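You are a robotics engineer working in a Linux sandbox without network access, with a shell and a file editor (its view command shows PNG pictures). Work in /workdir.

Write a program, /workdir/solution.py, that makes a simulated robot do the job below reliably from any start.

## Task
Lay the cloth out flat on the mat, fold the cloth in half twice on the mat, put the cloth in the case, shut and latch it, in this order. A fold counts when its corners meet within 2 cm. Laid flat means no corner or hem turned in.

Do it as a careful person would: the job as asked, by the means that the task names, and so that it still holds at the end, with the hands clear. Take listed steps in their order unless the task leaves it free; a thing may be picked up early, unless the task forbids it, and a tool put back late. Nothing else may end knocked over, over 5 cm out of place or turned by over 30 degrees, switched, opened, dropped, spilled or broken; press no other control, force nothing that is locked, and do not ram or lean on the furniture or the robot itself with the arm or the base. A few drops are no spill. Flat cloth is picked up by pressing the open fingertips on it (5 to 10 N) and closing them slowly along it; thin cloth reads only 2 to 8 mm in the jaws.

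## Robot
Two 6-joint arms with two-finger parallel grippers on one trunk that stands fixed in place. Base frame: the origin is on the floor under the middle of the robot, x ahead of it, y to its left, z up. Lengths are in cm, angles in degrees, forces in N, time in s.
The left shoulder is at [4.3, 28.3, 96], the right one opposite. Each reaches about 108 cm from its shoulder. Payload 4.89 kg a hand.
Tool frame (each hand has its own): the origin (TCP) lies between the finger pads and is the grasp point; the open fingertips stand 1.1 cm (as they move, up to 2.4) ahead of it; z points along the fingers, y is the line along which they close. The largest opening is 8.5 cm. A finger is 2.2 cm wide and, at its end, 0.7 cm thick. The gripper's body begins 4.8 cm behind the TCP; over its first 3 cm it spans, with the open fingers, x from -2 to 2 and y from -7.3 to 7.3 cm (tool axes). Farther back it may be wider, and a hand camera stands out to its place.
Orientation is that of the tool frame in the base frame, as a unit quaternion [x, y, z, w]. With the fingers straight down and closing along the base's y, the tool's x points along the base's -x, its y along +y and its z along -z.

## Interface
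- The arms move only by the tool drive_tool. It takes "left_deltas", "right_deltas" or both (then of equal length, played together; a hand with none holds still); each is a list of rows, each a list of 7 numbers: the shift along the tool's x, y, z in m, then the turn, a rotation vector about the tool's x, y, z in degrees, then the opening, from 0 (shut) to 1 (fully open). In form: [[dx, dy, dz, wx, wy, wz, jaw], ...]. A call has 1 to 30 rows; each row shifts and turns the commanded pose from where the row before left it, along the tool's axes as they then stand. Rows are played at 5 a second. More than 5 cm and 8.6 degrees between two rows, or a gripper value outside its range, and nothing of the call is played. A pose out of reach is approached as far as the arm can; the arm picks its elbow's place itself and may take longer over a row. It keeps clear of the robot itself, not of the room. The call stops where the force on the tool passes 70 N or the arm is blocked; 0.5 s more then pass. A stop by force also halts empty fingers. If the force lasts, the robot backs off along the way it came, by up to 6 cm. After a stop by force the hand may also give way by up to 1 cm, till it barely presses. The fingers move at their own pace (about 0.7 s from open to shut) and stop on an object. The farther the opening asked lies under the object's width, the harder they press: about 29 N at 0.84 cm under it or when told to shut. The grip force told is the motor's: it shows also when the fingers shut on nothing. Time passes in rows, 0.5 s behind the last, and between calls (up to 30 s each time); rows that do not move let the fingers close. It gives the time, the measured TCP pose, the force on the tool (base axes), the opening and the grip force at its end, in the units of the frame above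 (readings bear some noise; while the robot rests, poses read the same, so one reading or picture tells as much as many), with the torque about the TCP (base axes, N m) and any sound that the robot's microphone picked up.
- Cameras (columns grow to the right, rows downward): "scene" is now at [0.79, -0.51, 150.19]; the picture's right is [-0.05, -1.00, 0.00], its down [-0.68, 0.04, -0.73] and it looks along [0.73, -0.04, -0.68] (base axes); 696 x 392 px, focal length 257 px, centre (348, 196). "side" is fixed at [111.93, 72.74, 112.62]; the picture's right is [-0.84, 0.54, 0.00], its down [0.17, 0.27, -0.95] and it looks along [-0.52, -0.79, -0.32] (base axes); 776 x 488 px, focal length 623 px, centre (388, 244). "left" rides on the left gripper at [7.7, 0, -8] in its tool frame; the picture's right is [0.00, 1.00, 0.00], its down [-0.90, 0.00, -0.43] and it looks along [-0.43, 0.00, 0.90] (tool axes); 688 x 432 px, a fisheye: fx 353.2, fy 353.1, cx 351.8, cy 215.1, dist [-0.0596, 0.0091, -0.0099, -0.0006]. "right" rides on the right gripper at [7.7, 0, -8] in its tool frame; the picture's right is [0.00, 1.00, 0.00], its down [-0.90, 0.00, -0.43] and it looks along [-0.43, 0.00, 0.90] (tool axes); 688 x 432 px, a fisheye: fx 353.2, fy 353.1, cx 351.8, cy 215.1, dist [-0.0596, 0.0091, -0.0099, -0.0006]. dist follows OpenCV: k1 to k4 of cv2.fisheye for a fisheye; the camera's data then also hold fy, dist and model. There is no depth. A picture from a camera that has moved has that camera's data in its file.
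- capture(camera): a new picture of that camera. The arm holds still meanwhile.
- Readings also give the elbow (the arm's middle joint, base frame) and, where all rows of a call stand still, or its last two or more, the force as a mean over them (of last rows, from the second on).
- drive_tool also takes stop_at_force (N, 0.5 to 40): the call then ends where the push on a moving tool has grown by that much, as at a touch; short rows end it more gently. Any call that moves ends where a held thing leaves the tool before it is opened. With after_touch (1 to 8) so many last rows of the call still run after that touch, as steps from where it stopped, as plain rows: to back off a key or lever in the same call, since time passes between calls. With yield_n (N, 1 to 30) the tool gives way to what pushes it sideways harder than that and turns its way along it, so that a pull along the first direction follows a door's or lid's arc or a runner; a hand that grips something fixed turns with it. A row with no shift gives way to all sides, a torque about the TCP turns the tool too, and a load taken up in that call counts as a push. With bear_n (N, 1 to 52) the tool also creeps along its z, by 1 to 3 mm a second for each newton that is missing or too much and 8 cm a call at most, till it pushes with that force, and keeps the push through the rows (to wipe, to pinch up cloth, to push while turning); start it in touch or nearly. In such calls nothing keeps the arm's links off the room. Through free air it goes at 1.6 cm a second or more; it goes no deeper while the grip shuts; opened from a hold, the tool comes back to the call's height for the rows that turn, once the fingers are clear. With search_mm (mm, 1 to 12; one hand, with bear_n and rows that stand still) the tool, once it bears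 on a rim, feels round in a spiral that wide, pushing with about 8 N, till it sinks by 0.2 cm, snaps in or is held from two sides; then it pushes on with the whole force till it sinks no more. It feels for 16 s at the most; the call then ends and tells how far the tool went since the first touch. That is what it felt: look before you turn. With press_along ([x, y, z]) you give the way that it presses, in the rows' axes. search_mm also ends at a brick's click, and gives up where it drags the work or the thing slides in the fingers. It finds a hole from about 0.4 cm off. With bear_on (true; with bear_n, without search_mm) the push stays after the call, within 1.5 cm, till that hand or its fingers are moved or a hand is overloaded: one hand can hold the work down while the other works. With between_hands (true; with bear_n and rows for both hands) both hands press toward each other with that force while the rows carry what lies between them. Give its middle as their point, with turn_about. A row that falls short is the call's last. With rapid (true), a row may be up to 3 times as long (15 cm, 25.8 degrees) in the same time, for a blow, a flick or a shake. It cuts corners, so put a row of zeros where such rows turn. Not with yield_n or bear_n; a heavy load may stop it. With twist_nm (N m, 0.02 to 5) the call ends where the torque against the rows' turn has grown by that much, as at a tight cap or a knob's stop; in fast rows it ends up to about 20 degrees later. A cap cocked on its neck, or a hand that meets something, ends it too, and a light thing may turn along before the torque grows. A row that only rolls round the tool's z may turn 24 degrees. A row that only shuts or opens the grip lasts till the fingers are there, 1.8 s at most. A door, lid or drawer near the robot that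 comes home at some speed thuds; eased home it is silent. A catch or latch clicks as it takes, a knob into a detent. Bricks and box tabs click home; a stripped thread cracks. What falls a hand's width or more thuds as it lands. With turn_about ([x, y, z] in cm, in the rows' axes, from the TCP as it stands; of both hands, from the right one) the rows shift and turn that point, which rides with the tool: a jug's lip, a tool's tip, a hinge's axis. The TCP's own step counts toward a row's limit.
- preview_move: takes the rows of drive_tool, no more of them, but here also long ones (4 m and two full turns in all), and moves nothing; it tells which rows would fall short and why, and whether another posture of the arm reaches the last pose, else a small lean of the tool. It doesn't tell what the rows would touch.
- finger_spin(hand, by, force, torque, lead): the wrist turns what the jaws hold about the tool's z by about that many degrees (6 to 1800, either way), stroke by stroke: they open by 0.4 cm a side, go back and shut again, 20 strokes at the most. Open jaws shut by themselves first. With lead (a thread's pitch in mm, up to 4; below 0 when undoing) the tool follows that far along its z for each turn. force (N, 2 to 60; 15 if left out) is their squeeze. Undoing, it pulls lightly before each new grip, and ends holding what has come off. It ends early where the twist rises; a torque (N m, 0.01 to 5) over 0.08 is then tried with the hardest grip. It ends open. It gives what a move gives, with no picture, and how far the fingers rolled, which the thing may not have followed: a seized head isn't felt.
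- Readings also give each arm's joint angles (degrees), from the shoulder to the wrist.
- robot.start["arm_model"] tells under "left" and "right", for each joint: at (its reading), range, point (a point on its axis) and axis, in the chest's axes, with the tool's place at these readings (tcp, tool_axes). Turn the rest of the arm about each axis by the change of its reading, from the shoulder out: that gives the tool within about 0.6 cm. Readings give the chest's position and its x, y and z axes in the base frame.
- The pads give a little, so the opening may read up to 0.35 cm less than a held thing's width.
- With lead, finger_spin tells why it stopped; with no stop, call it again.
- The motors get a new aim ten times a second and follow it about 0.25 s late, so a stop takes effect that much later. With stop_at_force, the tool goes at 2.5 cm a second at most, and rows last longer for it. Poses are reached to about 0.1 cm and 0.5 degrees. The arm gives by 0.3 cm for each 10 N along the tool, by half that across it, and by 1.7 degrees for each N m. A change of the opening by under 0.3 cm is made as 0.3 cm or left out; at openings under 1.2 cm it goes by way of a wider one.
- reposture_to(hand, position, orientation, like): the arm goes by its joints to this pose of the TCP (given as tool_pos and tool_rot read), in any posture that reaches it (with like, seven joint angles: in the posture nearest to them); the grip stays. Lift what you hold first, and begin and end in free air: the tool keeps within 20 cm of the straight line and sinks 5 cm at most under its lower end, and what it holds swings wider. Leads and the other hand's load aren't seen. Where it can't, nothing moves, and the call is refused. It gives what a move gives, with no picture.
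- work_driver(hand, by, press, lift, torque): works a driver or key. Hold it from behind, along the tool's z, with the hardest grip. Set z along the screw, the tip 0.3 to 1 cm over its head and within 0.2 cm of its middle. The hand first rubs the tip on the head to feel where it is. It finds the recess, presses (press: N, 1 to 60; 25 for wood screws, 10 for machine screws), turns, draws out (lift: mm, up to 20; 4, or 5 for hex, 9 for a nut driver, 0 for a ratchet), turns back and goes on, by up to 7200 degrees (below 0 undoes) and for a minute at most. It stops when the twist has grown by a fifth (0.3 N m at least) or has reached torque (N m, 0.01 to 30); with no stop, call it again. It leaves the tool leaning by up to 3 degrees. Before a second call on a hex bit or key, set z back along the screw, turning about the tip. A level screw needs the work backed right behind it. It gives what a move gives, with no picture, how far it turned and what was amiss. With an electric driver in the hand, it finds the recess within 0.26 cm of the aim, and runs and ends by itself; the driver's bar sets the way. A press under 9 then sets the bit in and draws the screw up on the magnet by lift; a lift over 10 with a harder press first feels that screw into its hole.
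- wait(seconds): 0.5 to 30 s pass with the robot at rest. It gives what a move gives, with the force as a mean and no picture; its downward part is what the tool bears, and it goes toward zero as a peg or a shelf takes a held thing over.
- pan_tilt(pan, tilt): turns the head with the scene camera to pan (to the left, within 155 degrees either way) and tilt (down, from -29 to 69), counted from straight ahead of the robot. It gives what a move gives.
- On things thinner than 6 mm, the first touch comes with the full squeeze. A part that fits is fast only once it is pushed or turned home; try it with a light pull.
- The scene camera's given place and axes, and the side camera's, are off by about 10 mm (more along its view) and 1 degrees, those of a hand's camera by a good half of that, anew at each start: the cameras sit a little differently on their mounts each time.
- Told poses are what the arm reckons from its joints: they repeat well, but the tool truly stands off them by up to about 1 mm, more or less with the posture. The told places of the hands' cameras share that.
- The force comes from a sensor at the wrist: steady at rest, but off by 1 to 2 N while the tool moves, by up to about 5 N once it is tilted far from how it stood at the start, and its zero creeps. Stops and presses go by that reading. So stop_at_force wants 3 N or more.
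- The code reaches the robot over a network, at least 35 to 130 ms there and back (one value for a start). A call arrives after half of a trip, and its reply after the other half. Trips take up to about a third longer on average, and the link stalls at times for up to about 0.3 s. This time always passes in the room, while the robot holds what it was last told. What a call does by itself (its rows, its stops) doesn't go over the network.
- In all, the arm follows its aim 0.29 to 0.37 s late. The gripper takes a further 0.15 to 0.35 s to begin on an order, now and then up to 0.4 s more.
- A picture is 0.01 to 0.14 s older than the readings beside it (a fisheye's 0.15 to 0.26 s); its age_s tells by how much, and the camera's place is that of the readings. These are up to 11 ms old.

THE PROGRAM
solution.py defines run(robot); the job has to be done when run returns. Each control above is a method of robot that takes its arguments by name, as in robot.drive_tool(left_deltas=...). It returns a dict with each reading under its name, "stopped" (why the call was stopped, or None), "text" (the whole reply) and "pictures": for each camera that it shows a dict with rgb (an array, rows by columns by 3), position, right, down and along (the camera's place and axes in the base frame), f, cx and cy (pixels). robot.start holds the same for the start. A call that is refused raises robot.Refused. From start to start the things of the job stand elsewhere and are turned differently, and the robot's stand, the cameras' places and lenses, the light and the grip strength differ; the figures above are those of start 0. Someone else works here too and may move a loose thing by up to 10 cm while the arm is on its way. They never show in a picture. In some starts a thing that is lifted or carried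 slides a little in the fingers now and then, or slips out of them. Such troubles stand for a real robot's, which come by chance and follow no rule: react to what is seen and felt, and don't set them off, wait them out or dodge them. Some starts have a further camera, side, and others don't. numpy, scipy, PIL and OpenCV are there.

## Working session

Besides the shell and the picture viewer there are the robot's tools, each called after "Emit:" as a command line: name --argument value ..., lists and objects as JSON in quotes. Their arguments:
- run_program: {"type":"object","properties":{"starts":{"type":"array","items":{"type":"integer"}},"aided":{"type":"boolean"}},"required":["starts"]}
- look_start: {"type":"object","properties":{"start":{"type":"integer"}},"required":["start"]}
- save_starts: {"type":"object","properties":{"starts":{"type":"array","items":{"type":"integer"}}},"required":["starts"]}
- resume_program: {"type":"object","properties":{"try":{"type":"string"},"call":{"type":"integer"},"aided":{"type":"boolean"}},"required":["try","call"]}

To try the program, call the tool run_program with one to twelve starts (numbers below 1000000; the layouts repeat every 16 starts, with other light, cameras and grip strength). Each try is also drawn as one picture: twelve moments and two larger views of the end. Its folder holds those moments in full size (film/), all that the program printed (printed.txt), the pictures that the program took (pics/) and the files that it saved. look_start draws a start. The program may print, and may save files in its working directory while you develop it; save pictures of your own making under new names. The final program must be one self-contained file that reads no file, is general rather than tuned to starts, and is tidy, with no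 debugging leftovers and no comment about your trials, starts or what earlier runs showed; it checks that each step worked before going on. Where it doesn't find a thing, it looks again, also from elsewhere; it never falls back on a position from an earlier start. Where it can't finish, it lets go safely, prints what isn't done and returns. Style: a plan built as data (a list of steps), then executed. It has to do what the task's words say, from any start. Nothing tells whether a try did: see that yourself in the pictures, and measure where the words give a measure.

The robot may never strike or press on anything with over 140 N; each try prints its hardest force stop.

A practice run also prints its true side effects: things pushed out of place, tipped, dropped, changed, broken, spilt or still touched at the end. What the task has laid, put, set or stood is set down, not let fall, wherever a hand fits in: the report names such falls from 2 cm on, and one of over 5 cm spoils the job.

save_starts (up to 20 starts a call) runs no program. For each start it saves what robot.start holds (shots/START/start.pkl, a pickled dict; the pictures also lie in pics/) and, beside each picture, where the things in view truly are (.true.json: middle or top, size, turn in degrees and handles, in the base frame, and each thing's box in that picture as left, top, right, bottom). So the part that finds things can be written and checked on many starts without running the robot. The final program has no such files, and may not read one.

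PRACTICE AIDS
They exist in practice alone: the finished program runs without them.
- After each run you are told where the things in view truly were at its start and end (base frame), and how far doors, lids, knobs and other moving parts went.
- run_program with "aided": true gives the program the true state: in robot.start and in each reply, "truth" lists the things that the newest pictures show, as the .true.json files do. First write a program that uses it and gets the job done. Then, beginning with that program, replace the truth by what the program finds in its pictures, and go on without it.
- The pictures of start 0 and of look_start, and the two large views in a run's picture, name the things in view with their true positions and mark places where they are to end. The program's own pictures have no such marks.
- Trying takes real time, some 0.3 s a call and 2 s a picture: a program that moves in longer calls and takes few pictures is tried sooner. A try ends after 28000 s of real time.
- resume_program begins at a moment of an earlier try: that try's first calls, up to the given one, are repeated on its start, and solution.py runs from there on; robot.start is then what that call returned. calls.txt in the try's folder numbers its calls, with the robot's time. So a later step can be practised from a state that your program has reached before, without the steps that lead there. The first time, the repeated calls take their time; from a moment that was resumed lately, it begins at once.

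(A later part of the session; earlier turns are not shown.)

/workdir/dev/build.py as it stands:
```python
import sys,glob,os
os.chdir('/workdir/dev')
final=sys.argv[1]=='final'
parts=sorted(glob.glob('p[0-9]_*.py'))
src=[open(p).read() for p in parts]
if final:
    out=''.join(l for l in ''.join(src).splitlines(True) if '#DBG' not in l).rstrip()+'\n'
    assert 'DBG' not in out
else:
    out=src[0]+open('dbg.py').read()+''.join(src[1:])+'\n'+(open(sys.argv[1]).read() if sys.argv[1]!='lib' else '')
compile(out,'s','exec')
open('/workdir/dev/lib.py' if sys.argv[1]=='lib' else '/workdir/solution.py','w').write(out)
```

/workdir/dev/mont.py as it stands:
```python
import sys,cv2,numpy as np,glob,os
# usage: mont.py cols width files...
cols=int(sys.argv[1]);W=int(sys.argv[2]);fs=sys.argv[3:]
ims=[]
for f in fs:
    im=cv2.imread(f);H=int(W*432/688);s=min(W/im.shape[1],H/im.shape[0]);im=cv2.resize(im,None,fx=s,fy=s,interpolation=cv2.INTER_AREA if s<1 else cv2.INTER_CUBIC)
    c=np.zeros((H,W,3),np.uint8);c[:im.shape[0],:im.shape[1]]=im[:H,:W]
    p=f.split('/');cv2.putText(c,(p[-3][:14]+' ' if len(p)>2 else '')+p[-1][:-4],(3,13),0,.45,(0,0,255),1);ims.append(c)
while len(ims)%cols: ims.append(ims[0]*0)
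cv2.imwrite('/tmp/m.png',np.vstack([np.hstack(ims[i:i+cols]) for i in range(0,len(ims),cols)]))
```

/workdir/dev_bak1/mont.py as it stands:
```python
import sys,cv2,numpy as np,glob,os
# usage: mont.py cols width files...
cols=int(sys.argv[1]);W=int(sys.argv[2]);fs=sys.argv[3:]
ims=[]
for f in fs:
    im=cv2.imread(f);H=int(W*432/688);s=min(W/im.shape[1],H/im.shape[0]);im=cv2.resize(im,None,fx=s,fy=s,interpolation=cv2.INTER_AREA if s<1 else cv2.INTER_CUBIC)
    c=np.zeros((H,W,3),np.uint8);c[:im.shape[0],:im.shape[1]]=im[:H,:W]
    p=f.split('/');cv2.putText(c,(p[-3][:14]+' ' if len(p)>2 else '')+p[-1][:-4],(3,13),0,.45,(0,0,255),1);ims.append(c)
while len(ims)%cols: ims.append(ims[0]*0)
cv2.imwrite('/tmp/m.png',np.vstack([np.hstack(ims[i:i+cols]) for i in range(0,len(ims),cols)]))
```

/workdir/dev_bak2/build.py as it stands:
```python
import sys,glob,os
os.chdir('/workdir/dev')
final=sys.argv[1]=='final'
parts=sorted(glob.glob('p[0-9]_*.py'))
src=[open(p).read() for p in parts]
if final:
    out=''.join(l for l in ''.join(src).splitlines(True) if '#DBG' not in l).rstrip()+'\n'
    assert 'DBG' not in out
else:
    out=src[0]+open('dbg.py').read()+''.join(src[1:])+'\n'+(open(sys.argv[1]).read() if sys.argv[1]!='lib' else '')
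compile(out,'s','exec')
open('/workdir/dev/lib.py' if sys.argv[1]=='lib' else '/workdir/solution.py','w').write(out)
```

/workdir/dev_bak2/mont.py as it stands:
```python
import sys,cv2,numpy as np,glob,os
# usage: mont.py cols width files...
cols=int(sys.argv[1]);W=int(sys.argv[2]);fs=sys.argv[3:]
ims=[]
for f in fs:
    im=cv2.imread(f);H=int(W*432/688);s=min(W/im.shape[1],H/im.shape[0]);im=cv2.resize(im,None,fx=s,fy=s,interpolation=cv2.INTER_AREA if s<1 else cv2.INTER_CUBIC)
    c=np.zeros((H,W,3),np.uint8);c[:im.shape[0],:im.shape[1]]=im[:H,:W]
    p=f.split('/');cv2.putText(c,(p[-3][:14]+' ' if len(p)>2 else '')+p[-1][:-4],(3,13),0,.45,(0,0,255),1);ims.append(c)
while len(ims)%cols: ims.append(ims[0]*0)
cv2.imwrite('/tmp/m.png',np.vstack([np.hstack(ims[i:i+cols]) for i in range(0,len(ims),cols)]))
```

```bash
cd /workdir && grep -B9 "GRIP.*right" runs/077_start61/log.txt | grep -v "view\|saved" | cut -c1-250 | head -34; ls runs/077_start60/d02[2-5]* runs/077_start61/d00[4-7]* runs/077_start53/d01[3-6]*; python3 dev/mont.py 4 400 runs/077_start60/d02[2-5]* runs/077_start61/d00[4-7]* runs/077_start53/d01[3-6]*
```

```text
[94 181s] LENGTH 32.4
[95 187s]   drive  l [ 74.1  29.1  75.7 -90.2   0.    0.2] w0.19 F[ 0.5 -0.5  0.1] | r [73.3 -0.1 83.8 76.8 -0.2  0. ] w7.03 F[-0.5  0.1  0.7]  
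[98 190s]   drive  l [ 74.1  29.1  75.7 -90.2   0.    0.2] w0.19 F[ 0.4 -0.2  0. ] | r [73.6 -0.5 74.5 76.7  0.3  0.1] w4.45 F[-0.4 -0.2  0.4]  
[99 192s]   drive {'bear_n': 10, 'bear_on': True} l [ 74.   29.1  75.7 -90.2   0.1   0.2] w0.19 F[ 0.2 -0.3 -0.1] | r [73.6 -0.5 73.9 76.7  0.1  0.1] w4.48 F[-2.  -1.5  8.5]  
[99 192s]   landed [(np.float64(0.13), [0.02, 0.16, 0.06])]
[100 201s]   drive {'bear_n': 10, 'bear_on': True} l [ 74.   29.1  75.7 -90.2   0.1   0.1] w0.19 F[ 0.  -0.4 -0.1] | r [73.6 -0.4 74.2 76.6  0.3  0.2] w0.49 F[-2.8  0.9 10.5]  
[101 202s]   drive  l [ 74.1  29.1  75.7 -90.2   0.    0.2] w0.19 F[ 0.3 -0.5 -0.4] | r [73.5 -0.4 75.2 76.6  0.2  0.1] w0.00 F[-0.7 -0.2  0.2] stopped in row 2 (right hand): the held thing left the tool; the commanded pose is now the 
[101 202s] GRIP [('right', 0, 4.445, array([73.6, -0.5]), 0.0, False)]
--
[104 211s]   drive  l [ 74.1  29.1  75.7 -90.2   0.    0.2] w0.19 F[ 0.2 -0.3  0. ] | r [73.7 -0.5 78.5 76.6  0.1 -0.2] w4.45 F[-0.1 -0.3  0.2]  
[105 213s]   drive  l [ 74.1  29.1  75.7 -90.2   0.    0.2] w0.19 F[ 0.2 -0.4  0. ] | r [73.6  0.1 83.7 76.6 -0.3 -0.1] w7.03 F[-0.6 -0.2  0.1]  
[108 216s]   drive  l [ 74.1  29.1  75.7 -90.2   0.    0.2] w0.19 F[ 0.1 -0.1 -0.3] | r [73.9 -0.1 74.4 76.6  0.1  0.2] w4.83 F[-0.8 -0.1  0. ]  
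[109 218s]   drive {'bear_n': 10, 'bear_on': True} l [ 74.   29.1  75.7 -90.2   0.1   0.2] w0.19 F[ 0.2 -0.3 -0.1] | r [73.9 -0.1 73.9 76.6  0.   0.3] w4.90 F[-2.3 -1.7  8.4]  
[109 218s]   landed [(np.float64(0.13), [-0.03, 0.1, 0.04])]
[110 228s]   drive {'bear_n': 10, 'bear_on': True} l [ 74.   29.1  75.7 -90.2   0.1   0.1] w0.19 F[ 0.  -0.3  0.1] | r [73.8 -0.2 74.2 76.6  0.5 -0.2] w0.34 F[-1.2 -0.8  9.6]  
[111 229s]   drive  l [ 74.1  29.1  75.7 -90.2   0.    0.2] w0.19 F[ 0.4 -0.3 -0.3] | r [73.7 -0.2 75.1 76.6 -0.1 -0.2] w0.00 F[-0.7  0.1  0.3] stopped in row 2 (right hand): the held thing left the tool; the commanded pose is now the 
[111 229s] GRIP [('right', 0, 4.835, array([73.8, -0.2]), 0.0, False)]
--
[114 234s]   drive  l [ 74.1  29.1  75.7 -90.2   0.    0.2] w0.19 F[ 0.3  0.  -0.4] | r [73.7 -0.2 78.3 76.6  0.   0.2] w4.79 F[-0.5  0.   0.1]  
[115 236s]   drive  l [ 74.1  29.1  75.7 -90.2   0.    0.2] w0.19 F[ 0.1 -0.2 -0.7] | r [73.5 -1.3 83.9 76.6  0.   0.2] w7.03 F[-0.7 -0.2  0. ]  
[118 239s]   drive  l [ 74.1  29.1  75.7 -90.2   0.    0.2] w0.19 F[ 0.1 -0.6 -0.5] | r [73.3 -1.3 74.6 76.6  0.1 -0.1] w4.10 F[-0.2  0.4  0.6]  
[119 241s]   drive {'bear_n': 10, 'bear_on': True} l [ 74.   29.1  75.7 -90.2   0.1   0.2] w0.19 F[ 0.2 -0.3 -0.2] | r [73.3 -1.3 74.  76.8 -0.  -0.2] w4.22 F[-1.6 -1.1  8.2]  
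[119 241s]   landed [(np.float64(0.15), [0.01, 0.08, 0.07])]
[120 250s]   drive {'bear_n': 10, 'bear_on': True} l [ 74.   29.1  75.7 -90.2   0.1   0.1] w0.19 F[ 0.3 -0.6 -0.1] | r [73.2 -1.1 74.2 76.7  0.1  0.2] w0.49 F[-3.   0.1  9.9]  
[121 251s]   drive  l [ 74.1  29.1  75.7 -90.2   0.    0.2] w0.19 F[ 0.4 -0.2 -0.1] | r [73.1 -1.3 75.1 76.6  0.   0.2] w0.00 F[-0.3 -0.1 -0.1] stopped in row 2 (right hand): the held thing left the tool; the commanded pose is now the 
[121 251s] GRIP [('right', 0, 4.119999999999999, array([73.2, -1.2]), 0.0, False)]
--
[124 256s]   drive  l [ 74.1  29.1  75.7 -90.2   0.    0.2] w0.19 F[ 0.  -0.3 -0.3] | r [73.2 -1.3 78.5 76.7  0.1 -0.3] w4.10 F[-0.7  0.   0. ]  
[125 257s]   drive  l [ 74.1  29.1  75.7 -90.2   0.    0.2] w0.19 F[ 0.1 -0.4  0.2] | r [73.4 -0.6 83.8 76.7  0.2  0.3] w7.03 F[-1.1 -0.3  0.9]  
[128 260s]   drive  l [ 74.1  29.1  75.7 -90.2   0.    0.2] w0.19 F[0.2 0.1 0.2] | r [72.9 -0.6 74.5 76.7 -0.  -0.3] w4.64 F[-0.9 -0.2  0.8]  
[129 263s]   drive {'bear_n': 10, 'bear_on': True} l [ 74.   29.1  75.7 -90.2   0.1   0.2] w0.19 F[ 0.1 -0.2  0. ] | r [73.  -0.5 73.9 76.8  0.1 -0.2] w4.79 F[-1.8 -1.3  9. ]  
[129 263s]   landed [(np.float64(0.09), [0.1, -0.07, 0.02])]
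[130 272s]   drive {'bear_n': 10, 'bear_on': True} l [ 74.   29.1  75.7 -90.2   0.1   0.1] w0.19 F[ 0.5 -0.3  0. ] | r [73.  -0.5 74.2 76.5  0.   0.3] w0.19 F[-0.8  0.7  9.3]  
[131 273s]   drive  l [ 74.1  29.1  75.7 -90.2   0.    0.2] w0.19 F[0.5 0.2 0.1] | r [73.  -0.6 75.2 76.5 -0.3 -0.1] w0.19 F[0.4 0.  0.5]  
runs/077_start53/d013_close.jpg
runs/077_start53/d014_close.jpg
runs/077_start53/d015_close.jpg
runs/077_start53/d016_close.jpg
runs/077_start60/d022_close.jpg
runs/077_start60/d023_close.jpg
runs/077_start60/d024_close.jpg
runs/077_start60/d025_close.jpg
runs/077_start61/d004_close.jpg
runs/077_start61/d005_close.jpg
runs/077_start61/d006_close.jpg
runs/077_start61/d007_close.jpg
```

View /tmp/m.png

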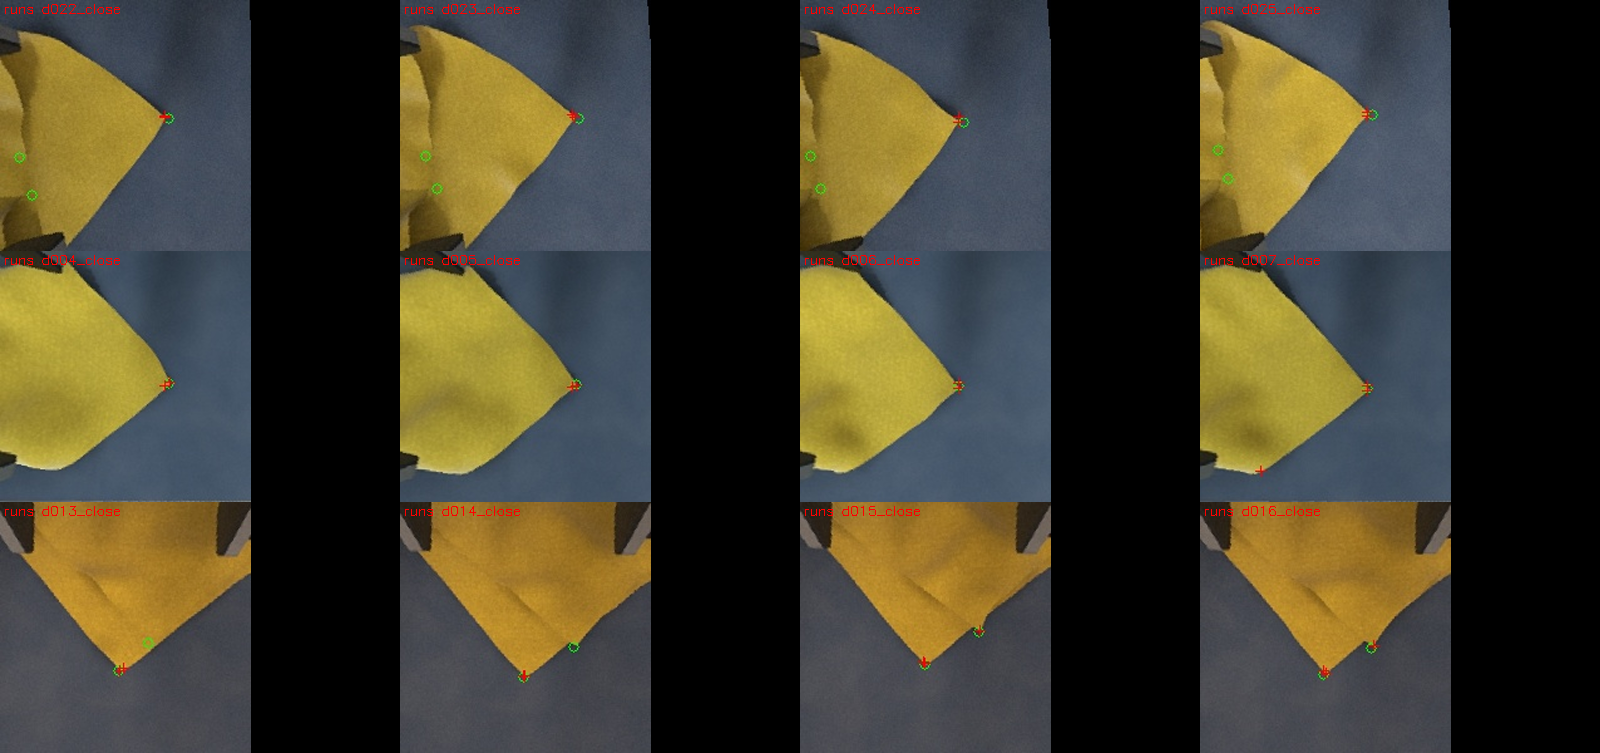

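```bash
cd /workdir/dev; wc -l p*.py dbg.py build.py; cat p1_geometry.py p2_motion.py
```

```text
  192 p1_geometry.py
   93 p2_motion.py
  343 p3_vision.py
  130 p4_survey.py
  169 p5_shape.py
  281 p6_grips.py
  144 p7_spread.py
  162 p8_fold.py
  233 p9_case.py
   82 dbg.py
   12 build.py
 1841 total
"""Spread a cloth on the mat, fold it twice, put it in the case, shut and latch the case.

Lengths are in cm and angles in degrees, in the robot's base frame.  A hand's pose is the
vector (x, y, z, yaw, lean_x, lean_y): the place of the shut fingertips, the way from the
hand camera to the fingers (they close across it), and how far the fingers lean from straight down.
"""
from dataclasses import dataclass, replace

import cv2
import numpy as np
from scipy.optimize import least_squares
from scipy.spatial.transform import Rotation

HANDS = ("left", "right")
SIDE = {"left": 1, "right": -1}
OTHER = {"left": "right", "right": "left"}
FULL_OPENING = 8.5
FINGER = 0.7                   # a fingertip's thickness
TIP = 2.5                      # shut fingertips ahead of the TCP
ROW_TIME = 0.2
TABLE_GUESS = 74.0             # only for the first look; the height is then felt


class Trouble(Exception):
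    """A step did not come out as it should, and has to be tried again."""


class Rumpled(Trouble):
    """The cloth has lost its shape, and has to be laid out anew."""


# ---------------------------------------------------------------- geometry

def unit(vector):
    vector = np.asarray(vector, float)
    return vector / max(np.linalg.norm(vector), 1e-9)


def heading(angle):
    return np.array([np.cos(np.radians(angle)), np.sin(np.radians(angle))])


def bearing(vector):
    return float(np.degrees(np.arctan2(vector[1], vector[0])))


def wrap(angle, period=360.0):
    return (angle + period / 2) % period - period / 2


def across(vector):
    """The vector turned a quarter turn to the left."""
    return np.array([-vector[1], vector[0]])


def distance(a, b):
    return float(np.linalg.norm(np.asarray(a) - np.asarray(b)))


def pose(xy, z, yaw=0.0, lean=(0.0, 0.0)):
    return np.array([xy[0], xy[1], z, yaw, lean[0], lean[1]], float)


def shifted(hand_pose, x=0.0, y=0.0, z=0.0):
    return hand_pose + np.array([x, y, z, 0, 0, 0])


def at_height(hand_pose, z):
    return shifted(hand_pose, z=z - hand_pose[2])


def tip_retreat(opening):
    """How far the open fingertips stand behind the shut ones."""
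    return 1.4 * (opening / FULL_OPENING) ** 2.3


def lean_matrix(lean):
    return Rotation.from_rotvec([lean[1], -lean[0], 0], degrees=True).as_matrix()


def tool_frame(hand_pose):
    """TCP and tool axes of a pose."""
    c, s = heading(hand_pose[3])
    axes = lean_matrix(hand_pose[4:]) @ np.array([[-c, -s, 0], [-s, c, 0], [0, 0, -1]])
    return hand_pose[:3] - TIP * axes[:, 2], axes


def pose_of(tcp, axes):
    along = axes[:, 2]
    lean = unit(along[:2]) * np.degrees(np.arccos(np.clip(-along[2], -1, 1)))
    upright = lean_matrix(lean).T @ axes
    tip = tcp + TIP * along
    return pose(tip, tip[2], bearing(-upright[:, 0]), lean)


def edge_pose(tip, inward, along, lean, slant=0.0, opening=0.0, roll=0.0):
    """Jaws round a free edge with the lower fingertip at a point; they lean inward and slant along the edge."""
    c, s = heading(lean)
    down, up, along = np.append(s * inward, -c), np.append(c * inward, s), np.append(along, 0)
    c, s = heading(slant)
    z, x = c * down + s * along, s * down - c * along
    c, s = heading(roll)
    up, x = c * up + s * x, c * x - s * up
    return pose_of(tip + opening / 2 * up + (tip_retreat(opening) - TIP) * z, np.column_stack([x, np.cross(z, x), z]))


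def segment_distances(points, a, b):
    share = np.clip((points - a) @ (b - a) / max((b - a) @ (b - a), 1e-9), 0, 1)
    return np.linalg.norm(points - a - share[:, None] * (b - a), axis=1)


def outside_hull(points, corners):
    """How far each point lies outside the corners' convex hull (negative inside)."""
    hull = corners[cv2.convexHull(corners.astype(np.float32), returnPoints=False)[:, 0]]
    edges = np.roll(hull, -1, axis=0) - hull
    normals = np.column_stack([edges[:, 1], -edges[:, 0]])
    normals /= np.maximum(np.linalg.norm(normals, axis=1, keepdims=True), 1e-9)
    return (points @ normals.T - (hull * normals).sum(axis=1)).max(axis=1)


class Arm:
    """Reach and bulk of one arm, worked out from the robot's own model."""

    def __init__(self, hand, start):
        model = start["arm_model"][hand]
        point, axis = np.array(model["point"]), np.array(model["axis"])
        self.side = SIDE[hand]
        self.base = point[0] + start["chest position"]
        self.upper = np.linalg.norm(np.cross(point[3] - point[1], axis[1]))
        self.fore = np.linalg.norm(np.cross(point[4] - point[3], axis[1]))
        self.offset = abs((point[5] - point[0]) @ axis[1])
        self.wrist = abs((point[6] - point[5]) @ axis[5])
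        self.tool = abs((model["tcp"] - point[5]) @ axis[6])

    def joints(self, hand_pose):
        """The arm's heading, and the crossing points of its last three axes."""
        tcp, axes = tool_frame(hand_pose)
        last = tcp - self.tool * axes[:, 2]
        out = (last - self.base)[:2]
        turn = bearing(out) + self.side * np.degrees(np.arcsin(self.offset / np.linalg.norm(out)))
        lateral = np.append(across(heading(turn)), 0)
        middle = last - self.wrist * unit(np.cross(axes[:, 2], lateral))
        return turn, middle + self.side * self.offset * lateral, middle, last

    def slack(self, hand_pose):
        """How much farther the arm could stretch."""
        return self.upper + self.fore - distance(self.joints(hand_pose)[1], self.base)

    def can_roll(self, hand_pose):
        return abs(hand_pose[3] - self.joints(hand_pose)[0]) < 160 and abs(hand_pose[3]) < 176

    def can_follow(self, route):
        return all(self.slack(step) > 2.0 and self.can_roll(step) for step in route)

    def within_reach(self, hand_pose, way=None):
        """The pose, leant just enough to be reached: outward, or along the given way."""
        outward = unit(hand_pose[:2] - self.base[:2])
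        way = outward if way is None else way * np.sign(way @ outward or 1)
        leant = hand_pose.copy()
        for _ in range(55):
            if self.slack(leant) > 2.0:
                break
            leant[4:] += way
        return leant

    def drawn_in(self, hand_pose):
        """The pose, moved toward the shoulder just enough to be reached as it is."""
        step = unit(self.base[:2] - hand_pose[:2])
        while self.slack(hand_pose) <= 2.0:
            hand_pose = shifted(hand_pose, *step)
        return hand_pose

    def clearance(self, hand_pose, points):
        """Least gap between the points and the arm, from the elbow to the gripper's body."""
        turn, first, middle, last = self.joints(hand_pose)
        tcp, axes = tool_frame(hand_pose)
        span = min(distance(first, self.base), self.upper + self.fore - 0.01)
        line = unit(first - self.base)
        part = (span ** 2 + self.upper ** 2 - self.fore ** 2) / (2 * span)
        upward = unit(np.array([0, 0, 1]) - line[2] * line)
        elbow = self.base + part * line + np.sqrt(self.upper ** 2 - part ** 2) * upward
        capsules = [
            (elbow, first, 4.5),
            (first + 2.5 * unit(first - middle), middle, 4.3),
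            (middle + 2.5 * unit(middle - last), last, 4.3),
            (last - 2.5 * axes[:, 2], tcp - 12 * axes[:, 2], 4.3),
            (tcp + axes @ (0, -4, -7.5), tcp + axes @ (0, 4, -7.5), 2.8),
            (tcp + axes @ (4, 0, -12), tcp + axes @ (8.5, 0, -9.5), 2.8),
        ]
        return min(segment_distances(points, a, b).min() - radius for a, b, radius in capsules)


# ---------------------------------------------------------------- motion

class Hands:
    """Both hands: their latest readings and their moves."""

    def __init__(self, robot):
        self.robot = robot
        self.reading = robot.start
        self.arm = {hand: Arm(hand, robot.start) for hand in HANDS}
        self.opening = {hand: min(self.width(hand), FULL_OPENING) for hand in HANDS}
        self.empty = dict.fromkeys(HANDS, 0.0)     # what the jaws read when shut on nothing

    def frame(self, hand):
        return (np.array(self.reading[hand + "_tool_pos"], float),
                Rotation.from_quat(self.reading[hand + "_tool_rot"]).as_matrix())

    def pose(self, hand):
        return pose_of(*self.frame(hand))

    def width(self, hand):
        return self.reading[hand + "_width"]

    def force(self, hand):
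        return np.array(self.reading.get(hand + "_mean force", self.reading[hand + "_ft_force"]))

    def thickness(self, hand):
        return self.width(hand) - self.empty[hand]

    def holds(self, hand):
        return self.opening[hand] == 0 and self.thickness(hand) > 0.055

    def heard(self, sound):
        return any(line.startswith("heard") and sound in line for line in self.reading["text"].splitlines())

    def wait(self, seconds=0.5):
        self.reading = self.robot.wait(seconds=seconds)

    def play(self, tracks, openings=None, **options):
        """Drive the hands through equally long lists of poses; tell why that stopped, if it did."""
        rows = {}
        for hand, track in tracks.items():
            widths = np.broadcast_to((openings or self.opening).get(hand, self.opening[hand]), len(track))
            tcp, axes = self.frame(hand)
            rows[hand] = []
            for step, width in zip(track, widths):
                new_tcp, new_axes = tool_frame(step)
                turn = Rotation.from_matrix(axes.T @ new_axes).as_rotvec(degrees=True)
                row = [*(axes.T @ (new_tcp - tcp) / 100), *turn, width / FULL_OPENING]
                rows[hand].append([float(value) for value in row])
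                tcp, axes = new_tcp, new_axes
            self.opening[hand] = float(widths[-1])
        for first in range(0, len(track), 30):
            deltas = {hand + "_deltas": part[first:first + 30] for hand, part in rows.items()}
            self.reading = self.robot.drive_tool(**deltas, **options)
            DBG.drive(self, options)  #DBG
            if self.reading["stopped"]:
                return self.reading["stopped"]
        return None

    def trace(self, routes, speed=18.0, openings=None, **options):
        """Move smoothly from where the hands are through their routes (as many poses each)."""
        knots = {hand: np.array([self.pose(hand), *route]) for hand, route in routes.items()}
        legs = 1e-3
        for route in knots.values():
            steps = np.diff(route, axis=0)
            turn = np.abs(steps[:, 3]) + np.linalg.norm(steps[:, 4:], axis=1)
            legs = np.maximum(legs, np.maximum(np.linalg.norm(steps[:, :3], axis=1) / speed, turn / 36))
        times = np.concatenate([[0], np.cumsum(legs)])
        count = int(np.ceil(times[-1] / ROW_TIME))
        pace = np.array([0.35, 0.7] + [1] * (count - 2) + [0.7, 0.35] if count > 2 else [1] * count)
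        moments = np.cumsum(pace) / pace.sum() * times[-1]
        tracks = {hand: np.column_stack([np.interp(moments, times, column) for column in route.T])
                  for hand, route in knots.items()}
        return self.play(tracks, openings, **options)

    def go(self, routes, speed=18.0, openings=None):
        """Move through free air, leaning where the reach needs it, and make sure of arriving."""
        routes = {hand: [self.arm[hand].within_reach(step) for step in np.atleast_2d(route)]
                  for hand, route in routes.items()}
        stopped = self.trace(routes, speed, openings)
        for hand, route in routes.items():
            if stopped or distance(self.pose(hand)[:3], route[-1][:3]) > 1.5:
                raise Trouble(f"the {hand} hand did not get through ({stopped or 'fell short'})")

    def set_opening(self, openings):
        self.play({hand: [self.pose(hand)] for hand in openings}, openings)

    def touch(self, targets, force=4.0):
        """Creep toward the targets until something is felt; tell whether it was."""
        routes = {hand: [target] for hand, target in targets.items()}
        return self.trace(routes, speed=2.5, stop_at_force=force) is not None
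```

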